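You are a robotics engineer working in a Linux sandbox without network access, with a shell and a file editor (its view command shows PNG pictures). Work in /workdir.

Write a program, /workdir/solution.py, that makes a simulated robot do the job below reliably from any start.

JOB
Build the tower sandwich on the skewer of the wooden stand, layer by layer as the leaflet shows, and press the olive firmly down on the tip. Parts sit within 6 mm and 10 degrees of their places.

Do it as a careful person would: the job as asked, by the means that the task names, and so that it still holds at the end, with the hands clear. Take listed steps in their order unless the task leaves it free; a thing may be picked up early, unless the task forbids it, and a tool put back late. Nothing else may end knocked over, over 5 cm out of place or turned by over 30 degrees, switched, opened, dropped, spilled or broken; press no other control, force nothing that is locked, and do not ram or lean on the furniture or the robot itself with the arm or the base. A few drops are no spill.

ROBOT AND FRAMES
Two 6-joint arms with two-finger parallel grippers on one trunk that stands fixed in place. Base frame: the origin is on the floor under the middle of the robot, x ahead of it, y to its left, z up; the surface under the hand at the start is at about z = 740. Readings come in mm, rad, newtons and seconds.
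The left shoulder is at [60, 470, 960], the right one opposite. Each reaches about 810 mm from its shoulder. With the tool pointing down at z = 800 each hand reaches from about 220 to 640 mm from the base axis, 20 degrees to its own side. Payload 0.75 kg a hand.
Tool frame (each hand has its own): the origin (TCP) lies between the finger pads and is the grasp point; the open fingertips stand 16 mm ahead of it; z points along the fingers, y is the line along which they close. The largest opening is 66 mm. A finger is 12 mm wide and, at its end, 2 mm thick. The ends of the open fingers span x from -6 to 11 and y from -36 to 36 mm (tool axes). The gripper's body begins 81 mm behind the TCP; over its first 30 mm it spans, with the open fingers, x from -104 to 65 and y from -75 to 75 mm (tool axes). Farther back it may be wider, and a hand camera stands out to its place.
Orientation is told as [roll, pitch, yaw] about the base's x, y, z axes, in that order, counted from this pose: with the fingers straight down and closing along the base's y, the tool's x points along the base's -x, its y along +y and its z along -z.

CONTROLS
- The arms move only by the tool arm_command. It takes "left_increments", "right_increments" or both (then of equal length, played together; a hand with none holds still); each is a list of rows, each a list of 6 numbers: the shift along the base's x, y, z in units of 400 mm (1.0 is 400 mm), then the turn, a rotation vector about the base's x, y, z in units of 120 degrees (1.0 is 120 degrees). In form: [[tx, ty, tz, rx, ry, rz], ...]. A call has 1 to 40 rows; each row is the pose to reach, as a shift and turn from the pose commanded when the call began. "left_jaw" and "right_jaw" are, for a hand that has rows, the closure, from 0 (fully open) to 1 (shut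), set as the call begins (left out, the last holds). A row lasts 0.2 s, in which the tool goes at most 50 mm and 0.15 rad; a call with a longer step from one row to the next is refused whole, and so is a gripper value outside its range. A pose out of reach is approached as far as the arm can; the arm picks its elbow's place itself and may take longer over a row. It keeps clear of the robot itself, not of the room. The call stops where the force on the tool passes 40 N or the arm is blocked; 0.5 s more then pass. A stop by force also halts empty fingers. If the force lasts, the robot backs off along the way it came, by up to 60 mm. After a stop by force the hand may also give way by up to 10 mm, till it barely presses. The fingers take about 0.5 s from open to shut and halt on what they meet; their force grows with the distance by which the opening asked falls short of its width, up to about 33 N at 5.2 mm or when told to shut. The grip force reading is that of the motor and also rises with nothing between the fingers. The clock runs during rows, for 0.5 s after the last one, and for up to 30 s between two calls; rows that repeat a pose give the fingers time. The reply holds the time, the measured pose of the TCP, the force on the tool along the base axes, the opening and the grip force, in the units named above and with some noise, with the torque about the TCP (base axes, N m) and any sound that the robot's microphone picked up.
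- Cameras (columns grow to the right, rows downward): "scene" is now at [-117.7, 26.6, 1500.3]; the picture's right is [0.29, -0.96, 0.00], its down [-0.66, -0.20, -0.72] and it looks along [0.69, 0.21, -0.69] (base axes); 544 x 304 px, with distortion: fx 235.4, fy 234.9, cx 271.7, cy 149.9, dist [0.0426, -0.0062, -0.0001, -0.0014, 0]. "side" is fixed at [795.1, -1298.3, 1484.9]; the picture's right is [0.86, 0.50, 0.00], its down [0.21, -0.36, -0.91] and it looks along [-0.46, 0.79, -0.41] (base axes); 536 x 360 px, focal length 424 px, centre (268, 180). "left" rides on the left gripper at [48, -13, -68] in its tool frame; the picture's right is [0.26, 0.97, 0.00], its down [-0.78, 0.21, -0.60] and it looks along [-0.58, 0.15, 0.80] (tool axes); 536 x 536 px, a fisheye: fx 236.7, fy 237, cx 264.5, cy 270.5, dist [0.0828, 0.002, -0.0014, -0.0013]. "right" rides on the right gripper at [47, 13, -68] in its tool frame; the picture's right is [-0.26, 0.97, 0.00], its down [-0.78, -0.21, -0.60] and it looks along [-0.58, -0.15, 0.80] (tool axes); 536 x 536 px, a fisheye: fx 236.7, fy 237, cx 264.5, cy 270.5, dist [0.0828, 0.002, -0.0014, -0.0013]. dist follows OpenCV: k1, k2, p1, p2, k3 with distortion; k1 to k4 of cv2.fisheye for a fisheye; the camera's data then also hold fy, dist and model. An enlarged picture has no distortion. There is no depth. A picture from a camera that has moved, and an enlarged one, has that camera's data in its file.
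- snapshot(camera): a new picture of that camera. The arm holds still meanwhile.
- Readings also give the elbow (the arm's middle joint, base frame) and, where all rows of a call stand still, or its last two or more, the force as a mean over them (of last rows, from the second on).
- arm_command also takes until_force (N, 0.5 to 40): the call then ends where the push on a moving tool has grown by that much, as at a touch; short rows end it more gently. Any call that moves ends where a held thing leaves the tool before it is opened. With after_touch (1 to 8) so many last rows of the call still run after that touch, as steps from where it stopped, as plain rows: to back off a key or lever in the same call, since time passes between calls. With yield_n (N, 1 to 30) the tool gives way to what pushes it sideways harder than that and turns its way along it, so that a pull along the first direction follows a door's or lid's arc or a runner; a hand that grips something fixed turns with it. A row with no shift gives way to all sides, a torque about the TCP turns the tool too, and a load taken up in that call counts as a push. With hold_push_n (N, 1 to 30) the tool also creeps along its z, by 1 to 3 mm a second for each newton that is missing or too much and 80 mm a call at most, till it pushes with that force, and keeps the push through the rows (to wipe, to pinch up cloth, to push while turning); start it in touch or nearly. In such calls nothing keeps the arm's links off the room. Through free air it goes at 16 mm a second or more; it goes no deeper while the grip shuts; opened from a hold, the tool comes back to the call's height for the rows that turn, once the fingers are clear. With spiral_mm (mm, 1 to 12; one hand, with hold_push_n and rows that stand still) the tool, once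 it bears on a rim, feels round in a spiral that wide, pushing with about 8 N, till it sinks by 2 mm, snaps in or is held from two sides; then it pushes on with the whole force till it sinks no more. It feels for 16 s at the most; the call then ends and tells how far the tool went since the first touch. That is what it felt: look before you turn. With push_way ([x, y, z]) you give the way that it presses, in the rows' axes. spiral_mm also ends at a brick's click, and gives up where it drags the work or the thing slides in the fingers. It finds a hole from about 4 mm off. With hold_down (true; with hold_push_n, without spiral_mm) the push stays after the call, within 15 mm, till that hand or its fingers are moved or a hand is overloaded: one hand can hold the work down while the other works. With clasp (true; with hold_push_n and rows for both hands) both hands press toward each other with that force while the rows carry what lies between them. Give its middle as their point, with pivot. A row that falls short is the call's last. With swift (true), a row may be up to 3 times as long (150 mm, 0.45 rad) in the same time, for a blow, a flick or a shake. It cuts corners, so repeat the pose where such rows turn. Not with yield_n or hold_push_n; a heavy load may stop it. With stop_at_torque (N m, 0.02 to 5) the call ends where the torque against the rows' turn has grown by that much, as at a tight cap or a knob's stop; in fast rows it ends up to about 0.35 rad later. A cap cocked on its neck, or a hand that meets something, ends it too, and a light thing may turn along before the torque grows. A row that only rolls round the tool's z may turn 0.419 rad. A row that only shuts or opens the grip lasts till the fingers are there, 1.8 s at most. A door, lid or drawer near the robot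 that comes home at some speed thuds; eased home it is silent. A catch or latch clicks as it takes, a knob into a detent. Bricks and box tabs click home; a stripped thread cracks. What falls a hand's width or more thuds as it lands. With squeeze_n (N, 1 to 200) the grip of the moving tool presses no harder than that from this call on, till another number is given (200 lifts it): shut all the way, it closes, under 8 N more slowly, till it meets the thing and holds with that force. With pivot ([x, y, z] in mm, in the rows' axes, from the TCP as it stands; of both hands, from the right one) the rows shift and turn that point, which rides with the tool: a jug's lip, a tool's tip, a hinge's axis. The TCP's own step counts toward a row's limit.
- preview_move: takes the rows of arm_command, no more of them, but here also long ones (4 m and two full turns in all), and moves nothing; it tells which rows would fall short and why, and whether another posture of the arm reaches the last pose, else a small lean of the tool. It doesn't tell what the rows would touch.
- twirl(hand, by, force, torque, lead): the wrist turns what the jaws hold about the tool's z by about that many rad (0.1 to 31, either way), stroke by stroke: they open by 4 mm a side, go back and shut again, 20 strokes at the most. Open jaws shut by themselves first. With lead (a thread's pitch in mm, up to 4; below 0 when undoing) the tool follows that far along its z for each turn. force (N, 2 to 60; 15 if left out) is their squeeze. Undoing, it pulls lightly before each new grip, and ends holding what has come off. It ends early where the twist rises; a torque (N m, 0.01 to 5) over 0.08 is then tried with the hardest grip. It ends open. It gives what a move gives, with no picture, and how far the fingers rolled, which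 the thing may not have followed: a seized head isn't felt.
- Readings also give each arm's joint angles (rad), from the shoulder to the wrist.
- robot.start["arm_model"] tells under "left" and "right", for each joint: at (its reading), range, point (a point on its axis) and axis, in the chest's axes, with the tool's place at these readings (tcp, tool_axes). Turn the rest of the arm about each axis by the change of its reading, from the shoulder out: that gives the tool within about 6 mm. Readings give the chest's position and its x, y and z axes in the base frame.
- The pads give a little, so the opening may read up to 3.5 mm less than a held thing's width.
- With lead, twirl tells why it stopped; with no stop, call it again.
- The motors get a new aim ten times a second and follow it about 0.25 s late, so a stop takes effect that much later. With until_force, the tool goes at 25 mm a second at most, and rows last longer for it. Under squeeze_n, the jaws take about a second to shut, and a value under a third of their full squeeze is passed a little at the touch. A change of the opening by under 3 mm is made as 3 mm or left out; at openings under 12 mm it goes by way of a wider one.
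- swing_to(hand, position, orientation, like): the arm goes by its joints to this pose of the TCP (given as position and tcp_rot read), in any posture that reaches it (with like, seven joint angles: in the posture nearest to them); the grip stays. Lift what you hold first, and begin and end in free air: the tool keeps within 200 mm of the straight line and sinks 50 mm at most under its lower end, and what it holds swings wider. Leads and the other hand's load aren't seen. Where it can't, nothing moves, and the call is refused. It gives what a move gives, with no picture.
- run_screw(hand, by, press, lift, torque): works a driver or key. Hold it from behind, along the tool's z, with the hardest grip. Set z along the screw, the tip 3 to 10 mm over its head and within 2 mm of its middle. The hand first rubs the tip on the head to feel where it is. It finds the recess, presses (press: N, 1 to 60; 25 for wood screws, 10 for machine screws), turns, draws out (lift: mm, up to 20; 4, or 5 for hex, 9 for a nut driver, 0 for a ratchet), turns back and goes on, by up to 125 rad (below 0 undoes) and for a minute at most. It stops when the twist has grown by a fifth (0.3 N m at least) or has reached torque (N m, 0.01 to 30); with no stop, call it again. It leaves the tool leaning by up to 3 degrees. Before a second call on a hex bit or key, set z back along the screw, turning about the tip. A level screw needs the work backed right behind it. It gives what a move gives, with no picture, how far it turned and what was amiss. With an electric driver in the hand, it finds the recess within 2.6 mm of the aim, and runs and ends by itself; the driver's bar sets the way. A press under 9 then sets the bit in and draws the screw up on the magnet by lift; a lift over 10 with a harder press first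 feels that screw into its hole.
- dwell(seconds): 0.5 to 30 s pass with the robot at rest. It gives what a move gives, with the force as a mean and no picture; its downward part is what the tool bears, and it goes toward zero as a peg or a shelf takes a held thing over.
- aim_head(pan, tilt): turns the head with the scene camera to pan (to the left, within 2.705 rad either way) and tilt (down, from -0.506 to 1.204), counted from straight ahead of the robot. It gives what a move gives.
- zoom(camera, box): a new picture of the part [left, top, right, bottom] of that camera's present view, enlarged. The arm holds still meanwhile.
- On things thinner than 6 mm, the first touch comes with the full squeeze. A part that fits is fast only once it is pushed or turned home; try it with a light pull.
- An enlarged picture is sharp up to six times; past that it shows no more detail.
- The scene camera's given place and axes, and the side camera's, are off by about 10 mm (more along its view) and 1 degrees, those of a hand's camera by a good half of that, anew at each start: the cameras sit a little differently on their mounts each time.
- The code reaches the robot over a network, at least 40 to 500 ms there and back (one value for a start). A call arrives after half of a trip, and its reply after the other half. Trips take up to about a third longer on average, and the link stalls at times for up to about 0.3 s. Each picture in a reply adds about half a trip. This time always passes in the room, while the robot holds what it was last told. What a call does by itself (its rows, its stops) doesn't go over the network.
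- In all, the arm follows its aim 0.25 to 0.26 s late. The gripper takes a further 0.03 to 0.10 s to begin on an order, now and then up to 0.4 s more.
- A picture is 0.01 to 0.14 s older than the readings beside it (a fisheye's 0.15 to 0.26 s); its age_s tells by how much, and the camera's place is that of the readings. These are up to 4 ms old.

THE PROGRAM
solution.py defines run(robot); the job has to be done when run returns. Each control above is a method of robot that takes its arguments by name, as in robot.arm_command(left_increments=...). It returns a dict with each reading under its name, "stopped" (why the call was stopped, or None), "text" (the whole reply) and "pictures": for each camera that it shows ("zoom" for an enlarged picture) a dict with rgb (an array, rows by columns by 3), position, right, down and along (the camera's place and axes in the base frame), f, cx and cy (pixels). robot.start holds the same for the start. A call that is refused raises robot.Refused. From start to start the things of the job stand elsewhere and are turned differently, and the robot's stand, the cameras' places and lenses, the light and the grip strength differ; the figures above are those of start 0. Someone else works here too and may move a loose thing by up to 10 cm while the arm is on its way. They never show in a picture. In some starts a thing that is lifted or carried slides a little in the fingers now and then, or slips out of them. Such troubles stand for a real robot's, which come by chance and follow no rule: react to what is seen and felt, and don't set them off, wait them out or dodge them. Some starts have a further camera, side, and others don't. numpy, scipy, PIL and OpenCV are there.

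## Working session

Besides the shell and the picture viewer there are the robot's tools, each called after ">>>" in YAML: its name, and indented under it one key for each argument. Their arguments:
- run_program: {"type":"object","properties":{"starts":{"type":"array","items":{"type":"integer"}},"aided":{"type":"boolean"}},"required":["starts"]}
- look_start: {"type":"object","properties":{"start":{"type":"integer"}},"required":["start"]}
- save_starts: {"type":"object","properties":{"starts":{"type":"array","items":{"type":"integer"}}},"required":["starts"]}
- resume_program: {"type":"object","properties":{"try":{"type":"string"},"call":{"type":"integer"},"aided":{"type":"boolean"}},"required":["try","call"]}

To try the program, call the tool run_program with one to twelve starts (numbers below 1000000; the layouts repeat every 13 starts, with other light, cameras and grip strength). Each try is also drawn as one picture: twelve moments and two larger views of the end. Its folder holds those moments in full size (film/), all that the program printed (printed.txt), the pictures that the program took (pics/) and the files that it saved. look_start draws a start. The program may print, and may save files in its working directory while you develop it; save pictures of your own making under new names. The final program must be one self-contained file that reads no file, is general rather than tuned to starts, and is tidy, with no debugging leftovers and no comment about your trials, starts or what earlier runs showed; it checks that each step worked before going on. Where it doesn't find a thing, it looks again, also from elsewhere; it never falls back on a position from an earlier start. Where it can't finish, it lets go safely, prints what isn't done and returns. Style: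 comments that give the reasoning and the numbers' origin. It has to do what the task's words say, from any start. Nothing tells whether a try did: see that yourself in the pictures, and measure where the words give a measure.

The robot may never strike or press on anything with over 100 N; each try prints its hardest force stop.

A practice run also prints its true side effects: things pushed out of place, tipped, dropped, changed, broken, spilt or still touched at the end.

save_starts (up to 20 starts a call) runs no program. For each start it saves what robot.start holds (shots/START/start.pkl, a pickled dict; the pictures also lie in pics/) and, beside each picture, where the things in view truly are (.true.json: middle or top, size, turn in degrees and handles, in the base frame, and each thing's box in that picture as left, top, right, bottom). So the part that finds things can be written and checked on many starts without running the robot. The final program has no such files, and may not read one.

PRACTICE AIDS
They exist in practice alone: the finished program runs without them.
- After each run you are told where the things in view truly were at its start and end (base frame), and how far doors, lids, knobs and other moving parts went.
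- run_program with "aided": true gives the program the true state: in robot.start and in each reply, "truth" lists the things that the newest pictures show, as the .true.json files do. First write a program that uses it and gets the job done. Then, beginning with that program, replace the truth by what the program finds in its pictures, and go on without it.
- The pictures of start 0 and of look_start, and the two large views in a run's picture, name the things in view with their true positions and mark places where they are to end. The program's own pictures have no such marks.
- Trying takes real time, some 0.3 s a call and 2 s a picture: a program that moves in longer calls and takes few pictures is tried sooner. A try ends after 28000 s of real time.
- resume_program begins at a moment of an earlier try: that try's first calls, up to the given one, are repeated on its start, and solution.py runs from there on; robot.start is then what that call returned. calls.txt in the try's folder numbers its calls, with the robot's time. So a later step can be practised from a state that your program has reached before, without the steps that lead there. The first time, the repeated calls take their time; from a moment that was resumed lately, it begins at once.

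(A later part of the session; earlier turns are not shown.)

```bash
cd /workdir && cat dev/parts/pa_job*
```

```text
# ---------------------------------------------------------------- the job

SQUEEZE = 5  # N; soft food keeps a dent from about 7 N on
ATTEMPTS = 16  # for each layer
SETBACKS = (Trouble, ValueError, IndexError, cv2.error)  # the last three where a picture makes no sense
# At this lean the fingers' lower edge, which slants by 23 degrees, lies level. PAD is the point on
# it, 12 mm from the tip, with which the olive is pressed: shut, the fingers are 14 mm wide there.
PRESSING_LEAN, PAD = -1.17, np.array([-6.9, 0, 4.6])


class Job:
    def __init__(self, robot):
        self.link = Link(robot)
        self.arms = [Arm(self.link, "left"), Arm(self.link, "right")]
        self.scene_error = np.zeros(6)
        self.table = Table()
        self.sought = Counter()  # the pieces that the hand cameras have last sought in vain
        self.moves = Counter()  # how often each kind has been moved before its turn
        self.jammed = False  # whether the olive has withstood a full press
        self.draw = np.random.default_rng(0).uniform

    @property
    def snapped(self):
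        return "snap" in self.link.sounds

    # Looking

    def parking(self, arm):
        """Before its own shoulder and high up, a hand hides nothing of the table."""
        return pose(leaning(0, 0.3), (300, arm.sign * 520, 1120))

    def park(self, arm, boxes):
        if np.linalg.norm(gap(arm.tool, self.parking(arm))[:3]) > 40:
            arm.travel(self.parking(arm), boxes, rest=0)

    def clear_view(self, pan):
        """Lift the hands over skewer and leaflet, wherever those are, park, and face the table."""
        for arm in self.arms:
            way_up = arm.line(arm.tool, shifted(arm.tool, UP * max(1090 - arm.tool[2, 3], 0)), 15)
            arm.follow(way_up[arm.slack(way_up) > 0.05], rest=0)  # as far as it reaches
        for arm in self.arms:
            arm.travel(self.parking(arm), [Box(500, 100, 0, 400, 700, 0, TIP_Z + 20)], rest=0)
        eye = np.array(self.link.robot.start["pictures"]["scene"]["position"])
        ahead = np.array([470, np.mean(WORK_Y), BOARD_Z]) - eye
        self.link.command("aim_head", pan=pan, tilt=float(np.arctan2(-ahead[2], ahead[0])))
        self.link.command("dwell", seconds=0.5)

    def overview(self):
        """The table, stitched from six enlarged parts of the scene camera's view, and a seventh
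        for the top of the tower."""
        wide = self.link.picture("scene")
        xs, ys = np.array([WORK_X[0], 480, WORK_X[1]]), np.linspace(*WORK_Y, 4)
        parts = [(xs[i:i + 2], ys[j:j + 2]) for i in range(2) for j in range(3)]
        tiles = []
        for part in parts + [((WORK_X[1], FAR_X), (WORK_Y[0] + 250, WORK_Y[1] - 200))]:
            corners = wide.project([(x, y, BOARD_Z) for x in part[0] for y in part[1]])
            low = np.maximum(corners.min(axis=0) - 3, 0)
            high = np.minimum(corners.max(axis=0) + 3, wide.size)
            tiles.append(self.link.picture("scene", np.r_[low, high]))
        mosaic = stitch(wide, tiles)
        mosaic.frame = nudged(mosaic.given, self.scene_error)
        stamp(mosaic)  # DEV
        return mosaic

    def survey(self):
        for arm in self.arms:
            self.park(arm, self.table.boxes())
        snap(self)  # DEV
        self.table.read(self.overview(), [arm.held.kind for arm in self.holders()])

    def search(self):
        """Seek the missing pieces with the hand cameras: round the stand, then all over the table."""
        table = self.table
        everywhere = np.mgrid[260:800:90, -450:700:90, BOARD_Z:BOARD_Z + 1].reshape(3, -1).T
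        for marks, count in ((ring(120, count=10)[0] + [*table.stand, BOARD_Z], 3), (everywhere, 6)):
            for arm in self.arms:
                for tool in viewpoints(arm, marks, table.wide_berth(), count, self.draw):
                    if table.missing():
                        arm.travel(tool, table.wide_berth(), margin=40, opening=WIDEST)
                        picture = arm.look()
                        table.add_pieces(picture, 110, table.not_wood(picture))
                self.park(arm, table.wide_berth())
        self.sought = table.missing()

    def prepare(self, attempt):
        """Find the things, and calibrate arms and cameras on the pieces' holes. Each attempt
        looks with the head turned another way, and with the hands from other places."""
        self.clear_view(pan=(0.0, 0.15, -0.1)[attempt % 3])
        mosaic, table = self.overview(), Table()
        table.read(mosaic)
        self.table = table
        marked = [p for p in table.pieces if p.blob.hole is not None and p.tilt < 0.7]
        if len(marked) < 6:
            raise Trouble("too few of the pieces are to be seen")
        views = [[], []]
        for close in (False, True):
            marks, boxes = np.array([top_of(piece) for piece in marked]), table.wide_berth()
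            for arm, pictures in zip(self.arms, views):
                for tool in viewpoints(arm, marks, boxes, 12, self.draw, close):
                    arm.travel(tool, boxes, margin=30 if close else 50)
                    pictures.append(only_holes(arm.look()))
                self.park(arm, boxes)
            self.scene_error, agreeing = calibrate(self.arms, views, mosaic, marked)
            if min(agreeing) < 25:  # each gives two figures, and an arm has 21 unknowns
                raise Trouble("the cameras don't agree on where the pieces are")
            table = Table()
            table.read(self.overview())
            self.table = table
            note("agreeing", *agreeing)  # DEV
        note("board", np.array(table.board), np.array(table.leaflet[:1]))  # DEV
        for a in self.arms: note(np.round(np.where(Arm.SPREAD < 0.5, 1000, 1) * a.errors, 1))  # DEV

    def way_to_move(self, pieces):
        """A grip or else a shove for the first of these pieces that can be got to a better spot."""
        for piece in pieces:
            tries = self.moves[piece.kind]
            if tries < ATTEMPTS / 2:  # the other half is left for the layer itself
                moves = [Planner(self.arms, self.table, piece.kind).relay([piece]),
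                         cheapest(shoves_for(self.arms, piece, self.table))]
                moves = [move for move in moves if move.cost < NO_GRIP.cost]
                if moves:  # on the wood a piece is hard to make out, so there both are tried by turns
                    self.moves[piece.kind] += 1
                    return moves[tries % len(moves) if self.table.bears(piece) else 0]
        return NO_GRIP

    def choose(self):
        """Which piece to take or push next, and how."""
        table, kind = self.table, RECIPE[self.table.built]
        pieces = [piece for piece in table.pieces if piece.kind is kind]
        move = self.way_to_move(hemmed_in(self.arms, table))
        if move is NO_GRIP:
            planner = Planner(self.arms, table, kind)
            move = planner.relay(pieces, planner.direct(pieces))
        if move.cost >= NO_GRIP.cost and pieces:  # the stand or its neighbours may be in the way
            apart = {piece: np.linalg.norm(piece.middle - pieces[0].middle) for piece in table.pieces}
            near = [piece for piece in sorted(apart, key=apart.get) if apart[piece] < 100]
            move = self.way_to_move(near)
        if move.cost >= NO_GRIP.cost:  # they may have been seen badly, so they are sought anew
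            table.pieces = [piece for piece in table.pieces if piece not in pieces]
            raise Trouble(f"no {kind.name} lies where it can be gripped")
        if isinstance(move, Shove): note("SHOVE", str(move.piece), move.arm.side, move.shift, "cost %.1f" % move.cost, move.tool[:3, 2], move.tool[:3, 3])  # DEV
        else: note("LAYER", table.built + 1, str(move.piece), "tilt %.2f" % move.piece.tilt, move.arm.side, "lean", move.lean, "cost %.1f" % move.cost, "heading %.0f" % np.degrees(heading_of(move.frame)), "RELAY" * move.relay)  # DEV
        return move

    # Picking up and setting down

    def locate(self, arm, piece):
        """The piece as the hand camera sees it. The overview's slanting look helps with the tilt."""
        for _ in range(3):
            picture = arm.look(piece.middle, piece.kind.width * 0.7 + 14)
            outlines = [outline_of(picture, piece, 12)]
            frame, misfit = explain(piece.kind, outlines, self.table.supports())
            note("  locate", frame[:3, 3] - piece.middle, frame[:3, 2], "%.2f" % misfit)  # DEV
            if np.linalg.norm(frame[:3, 3] - piece.middle) < 6:
                break
            piece = Piece(piece.kind, frame)  # so far off, its outline may have been cut short
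        if piece.blob:
            outlines.append(Outline(piece.blob, piece.middle))
            outlines[1].noise *= 2
            frame, misfit = explain(piece.kind, outlines, self.table.supports())
            note("    both", frame[:3, 3] - piece.middle, frame[:3, 2], "%.2f" % misfit)  # DEV
        if misfit > 1.8:
            raise Trouble(f"the {piece.kind.name} doesn't lie as it seemed to")
        if piece.kind is OLIVE and abs(frame[2, 2]) < 0.5:  # on its side: its top has no hole
            if (frame[:3, 2] @ outlines[0].axes[:, 2] < 0) != (outlines[0].hole is None):
                frame = frame @ pose(turn(0, np.pi))
        return Piece(piece.kind, frame, piece.blob)

    def take(self, grip):
        """Grip a piece and lift it. Returns the grip as it was made."""
        arm, piece, kind, table = grip.arm, grip.piece, grip.piece.kind, self.table
        hand = hand_on(kind, grip.lean)
        for _ in range(3):
            arm.travel(raised(grip.frame @ hand, HOVER), table.boxes(), opening=opening_for(kind))
            table.pieces.remove(piece)  # if it isn't found here, it has to be sought anew
            piece = self.locate(arm, piece)
            table.pieces.append(piece)
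            grips = grips_on(arm, piece, grip.lean, table, grip.relay)
            if not grips:
                raise Trouble(f"the {kind.name} can't be gripped as planned")
            grip = min(grips, key=lambda other: other.cost + 20 * np.linalg.norm(
                gap(arm.tool, other.frame @ hand)[3:]))
            step = gap(arm.tool, raised(grip.frame @ hand, HOVER))
            if np.linalg.norm(step[:2]) < 10 and np.linalg.norm(step[3:]) < 0.25:
                break
        arm.glide(raised(grip.frame @ hand, piece.surface[:, 2].max() - piece.middle[2] + 10), rest=1)
        try:
            arm.settle(grip.frame @ hand, level=1.5, stride=6)
            note("  at grip", gap(grip.frame @ hand, arm.tool) * [1, 1, 1, 57.3, 57.3, 57.3])  # DEV
            arm.follow([], rest=5, opening=0, squeeze_n=SQUEEZE)
            frame = np.linalg.inv(arm.tool) @ grip.frame
            frame[1, 3] = 0  # the jaws have centred it, and turned it square to themselves
            frame[:3, :3] = from_rotvec(np.cross(frame[:3, 1], [0, 1, 0])) @ frame[:3, :3]
            arm.held = Piece(kind, frame)
            self.check_grip(arm, grip.relay)
        except Trouble:
            self.leave(arm, kind)
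            raise
        table.pieces.remove(piece)
        arm.glide(raised(arm.tool, HOVER), rest=0)
        self.check_grip(arm, grip.relay)
        return grip

    def check_grip(self, arm, relay=False):
        """Soft food gives by an eighth in the grip, and the pads by a little more."""
        kind, width = arm.held.kind, arm.reading("width")
        sizes = [kind.width] + [kind.height] * (relay and is_stout(kind))
        if not 0.75 * min(sizes) - 2 < width < max(sizes) + 4:
            raise Trouble(f"the {kind.name} isn't in the fingers as it should be")

    def measure_held(self, arm, swing=False):
        """Find the held piece's hole, as it may have slid; returns by how much it has."""
        self.check_grip(arm)
        held, tool = arm.held, arm.tool
        picture = arm.look((tool @ held.frame)[:3, 3], 20)
        picture.frame = np.linalg.inv(tool) @ picture.frame
        squash = min((arm.reading("width") + 1) / held.kind.width, 1)
        if held.kind is OLIVE:
            found, clarity = sight_outline(picture, held, squash, 8)
        else:
            found, clarity = sight_hole(picture, held, squash, 11)
        swung, sure = found, 0
        if swing and held.kind is not OLIVE:
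            swung, sure = sight_swing(picture, found, squash)
        note("  held", (np.linalg.inv(held.frame) @ found.frame)[:2, 3], "%.2f" % clarity, "swing %.1f %.2f" % (np.degrees(to_rotvec((np.linalg.inv(held.frame) @ swung.frame)[:3, :3])[1]), sure), "width", arm.reading("width"), arm.reading("gripper_force"))  # DEV
        if clarity < 0.38:
            raise Trouble(f"the {held.kind.name} sits awry in the fingers")
        arm.held = swung if sure > 0.56 else found
        return np.linalg.norm(found.middle - held.middle)

    def leave(self, arm, kind):
        """Open the fingers round a piece that lies on the table, and lift them off it."""
        arm.held = None
        arm.follow([], rest=2, opening=opening_for(kind))
        arm.glide(raised(arm.tool, HOVER), rest=0)

    def set_down(self, arm, lie=None):
        """Lay the held piece level on a free spot of the board."""
        kind, table = arm.held.kind, self.table
        table.awaited = False
        hand = np.linalg.inv(arm.held.frame)
        # A little higher, if the fingertips would touch the board first.
        hand = shifted(hand, UP * max(0.5, 2.5 - kind.height / 2 - place(hand, FINGERTIP)[:, 2].min()))
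        frame = Planner(self.arms, table, kind).staging(arm, hand, lie)[1]
        if frame is None:
            raise Trouble(f"there is no room to set the {kind.name} down")
        note("  set down at", frame[:3, 3], "%.0f" % np.degrees(heading_of(frame)))  # DEV
        arm.travel(raised(frame @ hand, HOVER), table.boxes(), rest=1)
        try:
            arm.glide(raised(frame @ hand, 10), rest=1)
            arm.settle(frame @ hand, level=3, stride=4)
        finally:  # if it has slid, it meets the board sooner
            table.pieces.append(Piece(kind, frame if lie is None else frame @ lie))
            self.leave(arm, kind)

    def shove(self, arm, piece, tool, shift):
        """Push a piece along with the shut fingertips. The next overview shows where it went."""
        arm.travel(raised(tool, HOVER), self.table.boxes(), opening=0, squeeze_n=SQUEEZE)
        self.table.pieces.remove(piece)
        try:
            arm.settle(raised(tool, 25), level=2, height=3, stride=6)
            for share in (0, 1 / 3, 2 / 3, 1):  # in parts, to keep the soft arm at its height
                arm.settle(shifted(tool, share * shift), level=2, stride=4)
                note("  shove", gap(shifted(tool, share * shift), arm.tool)[:3], arm.reading("force"))  # DEV
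        finally:
            arm.glide(raised(arm.tool, HOVER), rest=0)

    # Threading

    def aim(self, arm):
        """Bring the held piece's hole over the tip. Returns the tool's pose as a function of the
        height of the piece's middle."""
        kind, table = arm.held.kind, self.table
        cost, heading = Planner(self.arms, table, kind).threading(arm, np.linalg.inv(arm.held.frame))
        if cost == np.inf:
            raise Trouble(f"the {kind.name} sits awry in the fingers")
        skewer, over = table.stand, TIP_Z + kind.height / 2

        def tool_at(level):
            return upright(*skewer, level, heading) @ np.linalg.inv(arm.held.frame)

        arm.travel(shifted(tool_at(over + 22), sighting_shift(arm, heading)), table.boxes())
        skewer, clarity = sight_tip(arm.look(np.r_[skewer, TIP_Z - 8], 25), skewer, 4.5)
        note("  tip", skewer - table.stand, "%.2f" % clarity, "heading %.0f cost %.1f" % (np.degrees(heading), cost))  # DEV
        if clarity < 0.27:  # what chance edges reach
            raise Trouble("the skewer's tip isn't where it should be")
        # The overview has the tip to 2 mm, so a faint sighting only counts in part.
        skewer = table.stand + (skewer - table.stand) * min((clarity - 0.2) / 0.25, 1)
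        table.awaited = True
        arm.glide(tool_at(over + 20), rest=1)
        for _ in range(3):
            slid = self.measure_held(arm)
            arm.settle(tool_at(over + 6), height=4, stride=6)
            if slid < 1.5:
                return tool_at
        raise Trouble(f"the {kind.name} keeps sliding in the fingers")

    def thread(self, arm):
        """Take the held piece down the skewer and leave it on the layer below."""
        kind = arm.held.kind
        tool_at = self.aim(arm)
        end = Planner(self.arms, self.table, kind).release_level(np.linalg.inv(arm.held.frame))
        level = TIP_Z - 10 + kind.height / 2
        try:
            arm.settle(tool_at(level), level=4, height=4, stride=4)
            note("  through", gap(tool_at(level), arm.tool)[:3])  # DEV
            # Had it met the tip beside the hole, it would have been pushed aside in the fingers.
            if self.measure_held(arm) > 3:
                raise Trouble(f"the {kind.name} has missed the tip")
        except Trouble:
            arm.glide(shifted(arm.tool, 45 * UP), stride=6)
            raise
        try:
            for level in np.linspace(level, end + 6, max(int((level - end + 54) / 60), 0) + 1)[1:]:
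                arm.glide(tool_at(level), stride=10, rest=1)
            arm.settle(tool_at(end), level=2.5, height=2.5, stride=3, rest=2)
            note("  down", gap(tool_at(end), arm.tool)[:3], arm.reading("force"), arm.reading("width"))  # DEV
        finally:  # wherever the way down ends, the piece slides on by itself
            arm.held = None
            arm.follow([], rest=2, opening=opening_for(kind))
            # Straight up at first: drawing back, the soft arm dips and would brush the layers.
            arm.glide(shifted(arm.tool, 12 * UP), stride=4, rest=1)
            arm.glide(arm.tool @ pose(position=-45 * UP), rest=1)
        arm.look(np.r_[self.table.stand, end], 40)  # DEV

    def press(self):
        """Press on the olive's flat top with the side of the shut fingers till it snaps home."""
        table = self.table
        axes = leaning(np.radians(np.arange(0, 360, 5)), PRESSING_LEAN)
        tools = pose(axes, np.r_[table.stand, UNDERSIDES[-1] + OLIVE.height] - axes @ PAD)
        paths = np.stack([raised(tools, height) for height in (35, 0, -8)], axis=1)
        costs = np.array([path_costs(arm, paths, [table.board] + table.tower()[:-1], table.loose(), 1)
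                          for arm in self.arms])
        if costs.min() == np.inf:
            raise Trouble("no hand can reach the top of the olive")
        # Of the ways that cost alike, the one with the most room in the joints.
        costs -= 0.1 * np.array([arm.slack(arm.angles_for(tools)) for arm in self.arms])
        side, way = np.unravel_index(costs.argmin(), costs.shape)
        arm, tool = self.arms[side], tools[way]
        note("PRESS", arm.side, way * 5, "%.2f" % costs.min())  # DEV
        arm.travel(raised(tool, 35), table.boxes(), opening=0, squeeze_n=SQUEEZE)
        arm.settle(raised(tool, 5), level=1.5, height=2.5, stride=6)
        # It snaps at about 12 N, where up to 18 are read. A hand 9 mm lower has missed it.
        pushed = 0
        while not (self.snapped or self.jammed) and pushed < 50 and gap(tool, arm.tool)[2] > -9:
            pushed += 2.5
            self.jammed = bool(arm.push(2.5)) or arm.reading("mean force")[2] > 25
            note("  press", gap(tool, arm.tool)[:3], arm.reading("force"))  # DEV
        arm.push(-pushed)
        arm.follow(arm.line(arm.tool, raised(arm.tool, 60), 8))
        if not self.snapped:
            raise Trouble("the olive hasn't snapped home")

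    def take_off(self):
        """Lift off a piece that has jammed aslant on the tip, so that it can be put on afresh."""
        table, self.jammed = self.table.grown(min(self.table.built, len(RECIPE) - 1)), False
        kind = RECIPE[table.built]
        planner = Planner(self.arms, table, kind)
        if not planner.ways:
            raise Trouble(f"no hand can reach the {kind.name}")
        arm, lean = min(planner.ways, key=lambda way: planner.ways[way] + abs(way[1] - BEST_LEAN))
        hand = hand_on(kind, lean)
        tool = upright(*table.stand, TIP_Z + 1, planner.threading(arm, hand)[1]) @ hand
        note("TAKE OFF", kind.name, arm.side, lean)  # DEV
        arm.travel(raised(tool, HOVER), table.boxes(), opening=opening_for(kind))
        arm.glide(raised(tool, 22), rest=1)
        arm.settle(tool, level=1.5, stride=6)
        arm.follow([], rest=5, opening=0, squeeze_n=SQUEEZE)
        arm.held = Piece(kind, np.linalg.inv(hand))
        arm.glide(raised(tool, HOVER), stride=4)

    # The whole job

    def holders(self):
        """The arms that still hold a piece. Where it has slipped out, the fingers have shut."""
        for arm in self.arms:
            if arm.reading("width") < 5:
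                arm.held = None
        return [arm for arm in self.arms if arm.held]

    def add_layer(self):
        """Thread the next piece, or first move one that lies badly."""
        table, kind = self.table, RECIPE[self.table.built]
        if table.missing() - self.sought or all(piece.kind is not kind for piece in table.pieces):
            self.search()
        move, table.awaited = self.choose(), False
        if isinstance(move, Shove):
            self.shove(move.arm, move.piece, move.tool, move.shift)
        elif move.relay:
            self.set_down(move.arm, lie_of(self.take(move)))
        else:
            self.take(move)
            self.measure_held(move.arm, swing=True)
            self.thread(move.arm)
            for arm in self.arms:
                arm.mishaps = []

    def advance(self):
        """Look at the table, and do what is then to be done next. Returns whether all is done."""
        self.survey()
        complete = self.table.built == len(RECIPE)
        if self.holders():  # after a mishap, it is laid down and taken afresh
            self.set_down(self.holders()[0])
        elif complete and self.snapped:
            return True
        elif self.table.perched or (complete and self.jammed):
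            self.take_off()
        elif complete:
            self.press()
        else:
            self.add_layer()
        return False

    def build(self):
        """Work till all is done, or till one layer has used up its attempts."""
        attempts, prepared = Counter(), False
        while attempts[self.table.built] < ATTEMPTS:
            attempts[self.table.built] += 1
            try:
                if not prepared:
                    self.prepare(attempts[0] - 1)
                    prepared = True
                if self.advance():
                    return True
            except SETBACKS as trouble:
                trace()  # DEV
                print(f"Layer {min(self.table.built + 1, len(RECIPE))}: {trouble}.")
                for arm in self.arms:
                    arm.mishaps.append(arm.tool)
        return False

    def give_up(self):
        """Lay down what is held, and take the hands away."""
        try:
            for arm in self.holders():
                self.set_down(arm)
            for arm in self.arms if self.table.board else []:
                self.park(arm, self.table.boxes())
        except SETBACKS as trouble:
            print(f"The hands aren't clear: {trouble}.")


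def run(robot):
    job = Job(robot)
    if job.build():
        print("All layers are on the skewer, and the olive has snapped home.")
        return
    job.give_up()
    left = [kind.name for kind in RECIPE[job.table.built:]]
    print("Not done:", ", ".join(left + ["pressing the olive down"]) + ".")
```

```bash
cd /workdir && cat dev/parts/p0* dev/parts/p3* dev/parts/p7*
```

```text
"""Build the tower sandwich on the skewer. Lengths are in mm, angles in rad."""

from collections import Counter, namedtuple
from copy import copy
from functools import cache, cached_property, partial

import cv2
import numpy as np
from scipy import ndimage
from scipy.optimize import least_squares, linear_sum_assignment
from scipy.spatial.transform import Rotation

TABLE_Z = 740.0  # given with the job
BOARD_Z = TABLE_Z + 12  # the cutting board is 12 mm thick
WORK_X, WORK_Y = (180, 880), (-540, 760)  # the part of the table that the hands can reach
FAR_X = 1060  # seen from the head, a tower at the limit of reach covers the table up to here

# Sizes and colours of the things, measured in the cameras' pictures. A thing is a square with
# rounded corners (round where corner = width / 2) whose upper and lower edges are rounded off
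# by `bevel` = (across, along its hole). Colour is hue in degrees, saturation, and brightness
# relative to the board.
Kind = namedtuple("Kind", "name width height corner bevel colour")
LARGE_TOAST = Kind("large toast", 54.3, 12, 6.5, (1.2, 1), (33.5, 0.57, 0.83))
MEDIUM_TOAST = Kind("medium toast", 44.6, 12, 5.5, (1.2, 1), (33.5, 0.57, 0.83))
SMALL_TOAST = Kind("small toast", 33.8, 12, 4, (1.2, 1), (33.5, 0.57, 0.83))
PATTY = Kind("chicken patty", 53.5, 13, 26.75, (6, 2.5), (25, 0.64, 0.66))
CHEDDAR = Kind("cheddar", 44, 9, 3, (0.7, 0.5), (34.5, 0.76, 1.08))
TOMATO = Kind("tomato", 49.5, 9, 24.75, (1, 1), (8.5, 0.74, 0.96))
OMELETTE = Kind("omelette", 48.5, 11, 8, (2, 2), (49, 0.52, 1.06))
SAUSAGE = Kind("sausage", 41.6, 10, 20.8, (1, 1), (10, 0.37, 1.0))
CUCUMBER = Kind("cucumber", 36.6, 9, 18.3, (1, 0.7), (82, 0.25, 1.0))
FRANKFURTER = Kind("frankfurter", 24, 16, 12, (1, 1), (14.5, 0.61, 0.66))
CHERRY = Kind("cherry tomato", 26, 22, 13, (5, 11), (4, 0.8, 0.75))
OLIVE = Kind("olive", 19.3, 27, 9.65, (3.7, 13.5), (67, 0.59, 0.51))
PLATE = Kind("stand", 150, 16, 75, (3, 2), (26.5, 0.53, 0.62))  # the stand's wooden disc
PLATE_TOP = BOARD_Z + 20
TIP_Z = BOARD_Z + 245

# The leaflet's layers, from the bottom up.
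RECIPE = [LARGE_TOAST, PATTY, CHEDDAR, TOMATO, LARGE_TOAST, OMELETTE, SAUSAGE, TOMATO,
          MEDIUM_TOAST, CHEDDAR, SAUSAGE, CUCUMBER, MEDIUM_TOAST, CUCUMBER, SMALL_TOAST,
          FRANKFURTER, SMALL_TOAST, CHERRY, OLIVE]
# The height of each layer's underside. The olive's blind hole takes the tip's last 12.5 mm.
UNDERSIDES = np.cumsum([PLATE_TOP] + [kind.height for kind in RECIPE[:-1]], dtype=float)
UNDERSIDES[-1] = TIP_Z - 12.5


class Trouble(Exception):
    """A step that did not work."""


# ---------------------------------------------------------------- finding things

def is_square(kind):
    return kind.corner < kind.width / 2


def is_stout(kind):
    """Whether a thing can also lie on its side."""
    return kind.height > 0.6 * kind.width


def chamfer_of(kind):
    """Depth of the chamfer at the ends of a thing's hole."""
    return 0 if kind is CHERRY else 1.2


@cache
def vertices(kind):
    """Points on a thing's convex surface, in its own frame; its hole runs along z."""
    steps = 5 if is_square(kind) else 12
    arc = np.concatenate([np.linspace(0, np.pi / 2, steps) + i * np.pi / 2 for i in range(4)])
    middles = np.repeat([[1, 1], [-1, 1], [-1, -1], [1, -1]], steps, axis=0)
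    rings = []
    # Cherry tomato and olive are ellipsoids whose ends are cut off.
    slopes = np.linspace(0, 0.9, 6) if kind in (CHERRY, OLIVE) else np.linspace(0, np.pi / 2, 3)
    for slope in slopes:
        inset = kind.bevel[0] * (1 - np.cos(slope)) / (1 - np.cos(slopes[-1]))
        level = kind.height / 2 - kind.bevel[1] * (1 - np.sin(slope) / np.sin(slopes[-1]))
        ring = (middles * (kind.width / 2 - kind.corner)
                + np.c_[np.cos(arc), np.sin(arc)] * (kind.corner - inset))
        rings += [np.c_[ring, np.full(len(ring), side * level)] for side in (-1, 1)]
    return np.vstack(rings)


class Blob:
    """A connected patch of colour in a picture."""

    def __init__(self, picture, window, mask):
        self.picture, self.window, self.mask = picture, window, mask
        self.corner = np.array([window[1].start, window[0].start])
        self.area = mask.sum()
        self.middle = np.array(ndimage.center_of_mass(mask))[::-1] + self.corner
        self.depth = ndimage.distance_transform_edt(np.pad(mask, 1))[1:-1, 1:-1]
        inner = picture.rgb[window][self.depth > 0.3 * self.depth.max()]
        self.hsv = cv2.cvtColor(np.median(inner, axis=0)[None, None], cv2.COLOR_RGB2HSV)[0, 0]

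    def colour_cost(self, kind, white=None):
        """Squared distance from a kind's colour, in units of the cameras' spread."""
        hue, saturation, brightness = kind.colour
        cost = (((self.hsv[0] - hue + 180) % 360 - 180) / (3 + 0.1 * hue)) ** 2
        cost += ((self.hsv[1] - saturation) / 0.09) ** 2
        return cost + ((np.log(self.hsv[2] / white / brightness) / 0.2) ** 2 if white else 0)

    @cached_property
    def hole(self):
        """Pixel of the middle of the dark hole, or None. Side walls and toast's stripes are dark
        too, but only the hole is bright all round: it is a pit that could be filled with light."""
        value = self.picture.smooth[self.window].max(axis=2)
        filled, before = np.where(self.depth > 0.2 * self.depth.max() + 1, value.max(), value), None
        while not np.array_equal(filled, before):
            filled, before = np.maximum(cv2.erode(filled, np.ones((3, 3))), value), filled
        pit = 1 - (value + 1) / (filled + 1)
        if pit.max() < 0.3:
            return None
        weight = np.clip(pit / pit.max() - 0.2, 0, 0.4)
        parts = ndimage.label(weight > 0)[0]
        weight *= parts == parts.ravel()[pit.argmax()]
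        return np.array(ndimage.center_of_mass(weight))[::-1] + self.corner

    @cached_property
    def rim(self):
        """Pixels of the outline, each moved to the steepest change of colour across it."""
        contours = cv2.findContours(np.pad(self.mask, 1).astype(np.uint8), cv2.RETR_EXTERNAL,
                                    cv2.CHAIN_APPROX_NONE)[0]
        line = max(contours, key=len)[:, 0] - 1.0 + self.corner
        line = ndimage.gaussian_filter1d(line, 1.5, axis=0, mode="wrap")
        along = np.roll(line, -2, axis=0) - np.roll(line, 2, axis=0)
        pick = slice(None, None, len(line) // 150 + 1)
        line, normal = line[pick], unit(along[pick, ::-1] * [-1, 1] + 1e-9)
        reach = np.linspace(-1, 1, 21) * max(3.5, np.sqrt(self.area) / 35)
        profile = self.picture.sample(line[:, None] + normal[:, None] * reach[:, None],
                                      self.picture.smooth)
        slope = np.linalg.norm(profile[:, 2:] - profile[:, :-2], axis=2)
        weight = np.maximum(slope - 0.7 * slope.max(axis=1, keepdims=True), 0) + 1e-9
        line = line + normal * (weight @ reach[1:-1] / weight.sum(axis=1))[:, None]
        sharp = slope.max(axis=1) > 6  # the rim of a reflection is no edge
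        return line[sharp & self.picture.shows(line, 5)]


def find_blobs(picture, mask=None, least=60):
    labels = ndimage.label(ndimage.binary_fill_holes(picture.vivid if mask is None else mask))[0]
    patches = [(window, labels[window] == number + 1)
               for number, window in enumerate(ndimage.find_objects(labels))]
    return [Blob(picture, window, patch) for window, patch in patches if patch.sum() >= least]


def silhouette(picture, points):
    """Mask of what a convex body covers in a picture."""
    mask = np.zeros(picture.rgb.shape[:2], np.uint8)
    cv2.fillConvexPoly(mask, cv2.convexHull(picture.project(points).round().astype(np.int32)), 1)
    return mask > 0


def outside_hull(points, corners):
    """Signed distance of 2-D points from the convex hull of some corners."""
    hull = corners[cv2.convexHull(corners.astype(np.float32), returnPoints=False)[:, 0]]
    edges = np.roll(hull, -1, axis=0) - hull
    lengths = np.linalg.norm(edges, axis=1)
    real = lengths > 1e-3
    normals = edges[real, ::-1] * [1, -1] / lengths[real, None]
    return (points @ normals.T - np.sum(normals * hull[real], axis=1)).max(axis=1)


def mouth_of(kind, frame, eye):
    """Where the hole looks dark: at the foot of the nearer chamfer."""
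    facing = np.sign((eye - frame[:3, 3]) @ frame[:3, 2])
    return frame[:3, 3] + frame[:3, 2] * facing * (kind.height / 2 - chamfer_of(kind))


class Outline:
    """A blob's rim and hole, as rays against which a thing's pose is measured."""

    def __init__(self, blob, near, with_hole=True):
        picture = blob.picture
        self.eye = picture.frame[:3, 3]
        self.range = np.linalg.norm(near - self.eye)
        ahead = (near - self.eye) / self.range
        across = unit(np.cross(ahead, np.eye(3)[np.argmin(np.abs(ahead))]))
        self.axes = np.array([across, np.cross(ahead, across), ahead]).T
        self.points = self.flatten(picture.rays(blob.rim))
        self.hole = None if blob.hole is None else self.flatten(picture.rays(blob.hole))[0]
        # An edge is good to half a pixel, and no thing is shaped truer than to 0.3 mm.
        self.noise = np.hypot(0.5 * self.range / picture.focal[0], 0.3)
        # Neighbouring rim points err alike, so a whole rim counts as 30 measurements.
        self.weights = np.r_[np.full(len(self.points), 30 / len(self.points)), [3 * with_hole] * 2]

    def flatten(self, directions):
        local = directions @ self.axes
        return local[:, :2] * (self.range / np.maximum(local[:, 2:], 1e-3))

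    def misses(self, kind, frame):
        """How far each rim point lies outside the silhouette, and the hole off its place,
        in units of their noise."""
        rim = outside_hull(self.points, self.flatten(place(frame, vertices(kind)) - self.eye))
        if kind in (OLIVE, PLATE):  # they have no hole on top
            hole = np.zeros(2)
        elif self.hole is None:  # it should show within about 50 degrees of its axis
            hole = np.full(2, 20 * max(abs(frame[:3, 2] @ self.axes[:, 2]) - 0.65, 0))
        else:
            hole = (self.hole - self.flatten(mouth_of(kind, frame, self.eye)[None] - self.eye)[0])
            hole = hole / (0.5 + self.noise)
        return np.r_[rim / self.noise, hole]


def fit_pose(kind, prior, outlines, spread, contacts=lambda frame: np.zeros(3)):
    """The pose whose silhouettes fit best, and the misfit (0: perfect, over 1: poor).

    `spread` is how far each of the six parts of the pose may be from `prior`;
    `contacts` gives three misses of a pose against what the thing rests on.
    """
    spread = np.array(spread, float)
    weights = np.concatenate([outline.weights for outline in outlines])

    def misses(step):
        frame = nudged(prior, step)
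        return np.concatenate([o.misses(kind, frame) for o in outlines] + [contacts(frame)])

    step, probe = np.zeros(6), np.array([0.05] * 3 + [0.002] * 3)
    for scale in (12, 8, 5, 3, 2, 2, 1.5, 1.5, 1.5, 1.5):  # outliers count less and less
        miss = misses(step)
        slopes = np.array([misses(step + change) - miss for change in np.diag(probe)]).T / probe
        trust = np.r_[weights / (1 + (miss[:-3] / scale) ** 2) ** (1 if scale > 2 else 2), 1, 1, 1]
        stiffness = slopes.T @ (slopes * trust[:, None]) + np.diag(spread ** -2)
        damping = np.diag([0.02] * 3 + [20] * 3)
        step = step - np.linalg.solve(stiffness + damping,
                                      slopes.T @ (trust * miss) + step / spread ** 2)
    return nudged(prior, step), np.average(np.log1p(misses(step)[:-3] ** 2), weights=weights)


class Piece:
    """A thing of a known kind and its pose; z of the pose runs along the hole."""

    def __init__(self, kind, frame, blob=None):
        self.kind, self.frame, self.blob = kind, frame, blob

    @property
    def middle(self):
        return self.frame[:3, 3]

    @property
    def axis(self):
        return self.frame[:3, 2]

    @property
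    def tilt(self):
        return np.arccos(min(abs(self.axis[2]), 1))

    @property
    def surface(self):
        return place(self.frame, vertices(self.kind))
    def __str__(self): return "%s at (%.0f, %.0f, %.0f)" % (self.kind.name, *self.middle)  # DEV


# A way to rest: on which box, how tilted and toward which headings, and leaning on which other box.
Attitude = namedtuple("Attitude", "handicap floor tilt headings prop")


def attitudes(kind, supports, on_level):
    """The ways a thing can rest on the supports, with its middle on a line of sight."""
    ways = []
    for floor in supports:
        spot = on_level(floor.top + kind.height / 2)
        props = [box for box in supports if box.top > floor.top + 3]
        outside = sideways([floor] + props, spot)
        if outside[0] > 8 or np.any(outside[1:] < -8):
            continue
        handicap = 0.2 * (floor.top > BOARD_Z)
        ways.append(Attitude(handicap, floor, 0, [0], None))
        # A slice seldom stands on its edge, and an upright olive seen aslant looks like one that lies.
        ways.append(Attitude(handicap + (0.1 if kind in (FRANKFURTER, CHERRY) else 0.5), floor,
                             np.pi / 2, np.arange(8) * np.pi / 8, None))
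        for prop, apart in zip(props, outside[1:]):
            if apart < 0.7 * kind.width + 8:
                slope = sideways([prop], spot + np.eye(3)[:2])[:, 0] - apart
                ways += [Attitude(handicap + 0.1, floor, tilt, [np.arctan2(slope[1], slope[0])], prop)
                         for tilt in (0.4, 0.8)]
    return ways


def contacts_of(kind, way, frame):
    """How far a pose is from standing on its floor, and from having its prop's edge in the plane
    of its underside, in units of what is allowed: 0.1 mm, 0.5 mm and 0.02 rad."""
    middle, axis = frame[:3, 3], frame[:3, 2]
    afloat = place(frame, vertices(kind))[:, 2].min() - way.floor.top
    if not way.prop:
        return np.array([afloat / 0.1, 0, 0])
    outward, along, _ = turn(2, way.headings[0]).T
    edge = middle - sideways([way.prop], middle)[0] * outward + (way.prop.top - middle[2]) * UP
    askew = axis @ along / (0.2 if way.prop.corner else 0.02)  # on a round edge it can roll
    return np.array([afloat / 0.1, ((middle - edge) @ axis - kind.height / 2) / 0.5, askew])


def unrest(kind, frame, way, supports):
    """By how many mm a pose hangs beside its floor, reaches into a support, or misses its prop."""
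    surface = place(frame, vertices(kind))
    sunk = np.minimum(-sideways(supports, surface), np.array(supports)[:, 6] - surface[:, 2:]).max()
    return max(sideways([way.floor], frame[:3, 3])[0], sunk, abs(contacts_of(kind, way, frame)[1]) / 2)


def explain(kind, outlines, supports):
    """The likeliest resting pose of a thing of this kind with these outlines, and its misfit."""
    eye, ahead = outlines[0].eye, outlines[0].axes[:, 2]

    def on_level(height):
        return eye + ahead * (height - eye[2]) / ahead[2]

    found = [(np.inf, None)]
    for way in attitudes(kind, supports, on_level):
        starts, ground = [], way.floor.top
        for heading in way.headings:
            for spin in np.arange(6) * np.pi / 12 if is_square(kind) else [0]:
                rotation = turn(2, heading) @ turn(1, way.tilt) @ turn(2, spin)
                starts.append(pose(rotation, on_level(ground - (vertices(kind) @ rotation[2]).min())))
        start = min(starts, key=lambda frame: np.abs(outlines[0].misses(kind, frame)[:-2]).mean())
        sway = 0.3 if way.prop else 0.001
        frame, misfit = fit_pose(kind, start, outlines, [30, 30, 10, sway, sway, 1],
                                 partial(contacts_of, kind, way))
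        misfit += way.handicap + 0.15 * max(unrest(kind, frame, way, supports) - 2, 0)
        found.append((misfit, frame))
    misfit, frame = min(found, key=lambda entry: entry[0])
    return frame, misfit


def identify(blobs, wanted, white, supports):
    """Share the wanted kinds out among the blobs by colour, size and shape."""
    worst = 45
    costs, pieces = np.full((len(blobs), len(wanted)), worst, float), {}
    for row, blob in enumerate(blobs):
        if len(blob.rim) < 15:
            continue
        outline = Outline(blob, blob.picture.on_level(blob.middle, BOARD_Z + 2)[0])
        size = np.ptp(outline.points, axis=0).max()
        for kind in dict.fromkeys(wanted):
            cost = blob.colour_cost(kind, white)
            if cost < 25 and 0.7 < size / max(kind.width, kind.height) < 1.7:
                frame, misfit = explain(kind, [outline], supports)
                pieces[row, kind] = Piece(kind, frame, blob)
                costs[row, [other == kind for other in wanted]] = min(cost + 12 * misfit, worst)
    return [pieces[row, wanted[column]] for row, column in zip(*linear_sum_assignment(costs))
            if costs[row, column] < worst]


def part_from(picture, patch, apart):
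    """Cut a piece out of a patch of colour in which it has merged with what it lies on or by.
    `apart` is each pixel's distance in mm from where it is expected, below zero within."""
    labels = np.select([~patch, apart > 0, apart > -5],
                       [cv2.GC_BGD, cv2.GC_PR_BGD, cv2.GC_PR_FGD], cv2.GC_FGD)
    labels = cv2.grabCut(np.uint8(picture.smooth[::2, ::2].clip(0, 255)), np.uint8(labels[::2, ::2]),
                         None, None, None, 4, cv2.GC_INIT_WITH_MASK)[0]
    kept = np.float32((labels == cv2.GC_FGD) | (labels == cv2.GC_PR_FGD))
    return ndimage.binary_opening(cv2.resize(kept, patch.shape[::-1]) > 0.5, np.ones((7, 7)))


def outline_of(picture, piece, leeway):
    """A piece's outline in a close picture, within `leeway` mm of where it is expected."""
    scale = picture.focal[0] / np.linalg.norm(piece.middle - picture.frame[:3, 3])
    expected = silhouette(picture, piece.surface)
    outside, inside = map(ndimage.distance_transform_edt, (~expected, expected))
    apart = (outside - inside) / scale

    def best_blob(mask):
        blobs = [blob for blob in find_blobs(picture, mask, expected.sum() / 4) if len(blob.rim) > 20]
        if not blobs:
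            raise Trouble(f"the {piece.kind.name} isn't where it should be")
        return max(blobs, key=lambda blob: expected[blob.window][blob.mask].sum())

    # Glossy sides mirror the board, and are then pale but bright.
    pale = (picture.tinge > 0.5) & (picture.smooth.max(axis=2) > 0.6 * picture.white)
    pale = ndimage.binary_opening(pale, np.ones((7, 7)))
    alike = picture.hue_apart(piece.kind.colour[0]) < 14 + 0.5 * piece.kind.colour[0]
    patch = ndimage.binary_fill_holes((picture.vivid | pale) & alike & (apart < leeway))
    blob = best_blob(patch)
    if np.mean(apart[blob.window][blob.mask] > leeway - 2) > 0.005:
        note("  merged")  # DEV
        blob = best_blob(part_from(picture, patch, apart))
    ray = picture.rays(blob.middle)[0]
    # From straight above one sees through the hole of a flat piece, so it needn't be dark.
    return Outline(blob, picture.frame[:3, 3] + ray * picture.focal[0] / scale, is_stout(piece.kind))


# ---------------------------------------------------------------- choosing a grip

PINCH = np.array([2.7, 0, 10])  # the point between the pads at which a piece's middle is held
FINGERTIP = np.array([[-2.2, 0, 15.7], [7.7, 0, 15.7]])  # the corners of a finger's end
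# A lean is the angle between the fingers and a piece's hole; below zero, the hand camera is on the
# upper side. At -0.7 rad it looks down the hole and passes the skewer by 10 mm, while the block on
# the hand's back is still 19 mm over the board.
BEST_LEAN = -0.7
THREADING_LEANS = (BEST_LEAN, -0.75, -0.66, -0.55, -0.35, -0.87)
FLAT_LEANS = (-1.0, -1.17)  # for the stout pieces at the top, which may be lying on their sides
# At the end of the arm's reach, only a narrow range of leans and headings will do.
CARRYING_LEANS = (-0.7, -0.55, -0.8, -0.3, 0, 0.3, 0.6, 0.7, 0.76, 0.82, 0.9, 1.0, 1.17)
HOVER = 45  # the hand looks at a piece from this far over the pose in which it grips it

# A way to grip: `frame` is the piece's pose, turned about its hole to face the hand. On a relay
# the piece is only moved to a better spot. From a cost of 100 on, it can't be done.
Grip = namedtuple("Grip", "cost piece arm lean frame relay", defaults=[None] * 4 + [False])
NO_GRIP = Grip(100)


def hand_on(kind, lean):
    """Tool pose in a piece's frame. The fingertips end 2 mm short of the piece's underside,
    so that they touch neither the board nor the layer below."""
    rotation = leaning(0, lean)
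    depth = -((FINGERTIP - PINCH) @ rotation[2]).min()
    return pose(rotation, max(0, depth + 2 - kind.height / 2) * UP - rotation @ PINCH)


def opening_for(kind):
    return min(kind.width + 14, WIDEST)


def raised(tool, height):
    """The pose (or stack) lifted as steeply as the open fingers can pass a piece's sides."""
    closing = tool[..., :3, 1]
    return pose(tool[..., :3, :3], tool[..., :3, 3] + height * unit(UP - closing * closing[..., 2:]))


def path_costs(arm, paths, ground, things, opening):
    """Cost of each of some paths (poses along the second axis); infinite if it can't be run.

    The fingertips are meant to come near the `ground`, but should keep off the `things`.
    """
    angles = arm.angles_for(paths)
    slack = arm.slack(angles).min(axis=1)
    costs = np.where(slack > 0, 2 * np.maximum(1 - slack / 0.3, 0) ** 2, np.inf)
    for mishap in arm.mishaps:  # from another side, glare and background are different
        near = np.linalg.norm(paths[..., :3, 3] - mishap[:3, 3], axis=-1) < 60
        alike = np.linalg.norm(paths[..., :3, :3] - mishap[:3, :3], axis=(-2, -1)) < 0.8
        costs += 2 * np.any(near & alike, axis=1)
    usable = np.flatnonzero(slack > 0)
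    if len(usable):
        room = arm.clearance(things, angles[usable], opening, table=False).min(axis=1)
        free = (room > 2) & (arm.clearance(ground + BODY, angles[usable], opening).min(axis=1) > 1.2)
        costs[usable] += np.where(free, 5 * np.maximum(1 - room / 12, 0) ** 2, np.inf)
    return costs


def reach_costs(arm, kind, tools, ground, things):
    """Cost of coming down to each of some tool poses with the fingers open."""
    paths = np.stack([raised(tools, height) for height in (0, 12, 27, HOVER)], axis=1)
    return path_costs(arm, paths, ground, things, opening_for(kind))


def lie_of(grip):
    """None if a grip will stand its piece upright. If that is moved as it lies, its pose in the
    grip's frame, square to the jaws, and rolled so that a grip on that pose comes from above."""
    x, y, z = grip.piece.axis @ grip.frame[:3, :3]
    if abs(z) > 0.5:
        return None
    return pose(turn(2, np.pi / 2 * np.round(np.arctan2(-y, -x) * 2 / np.pi)) @ turn(1, -np.pi / 2))


def grips_on(arm, piece, lean, table, relay=False):
    """The ways in which an arm can grip a piece where it lies."""
    # A square is taken by two sides; closing, the jaws turn it by what they are askew.
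    by_sides = [(side * np.pi / 2 + skew, 60 * skew ** 2)
                for side in range(4) for skew in (0, -0.1, 0.1, -0.2, 0.2, -0.3, 0.3)]
    turns = by_sides if is_square(piece.kind) else [(a, 0) for a in np.radians(np.arange(0, 360, 4))]
    ends = [(piece.frame, turns, 0)]
    if piece.tilt > 1 and piece.kind is not OLIVE:  # on its side, either end may come up
        ends.append((piece.frame @ pose(turn(0, np.pi)), turns, 0))
    if piece.tilt > 1 and is_stout(piece.kind) and relay:  # at worst, it is moved as it lies
        ends.append((upright(*piece.middle, np.arctan2(piece.axis[1], piece.axis[0])), by_sides, 10))
    frames = np.array([end @ pose(turn(2, heading)) for end, ways, _ in ends for heading, _ in ways])
    handicaps = np.array([first + second for _, ways, first in ends for _, second in ways])
    # With the jaws closing aslant, one finger would push the piece along the board.
    handicaps = handicaps + 10 * frames[:, 2, 1] ** 2
    things = table.things(piece)
    beneath = [box for box in things if box.top < piece.surface[:, 2].max() - 3
               and clearance([box], piece.surface, 0, table=False) < 4]
    costs = handicaps + 4 * abs(lean - BEST_LEAN) + reach_costs(
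        arm, piece.kind, frames @ hand_on(piece.kind, lean), [table.board] + beneath,
        [box for box in things if box not in beneath])
    return [Grip(cost, piece, arm, lean, frame, relay)
            for cost, frame in zip(costs, frames) if cost < np.inf]
```

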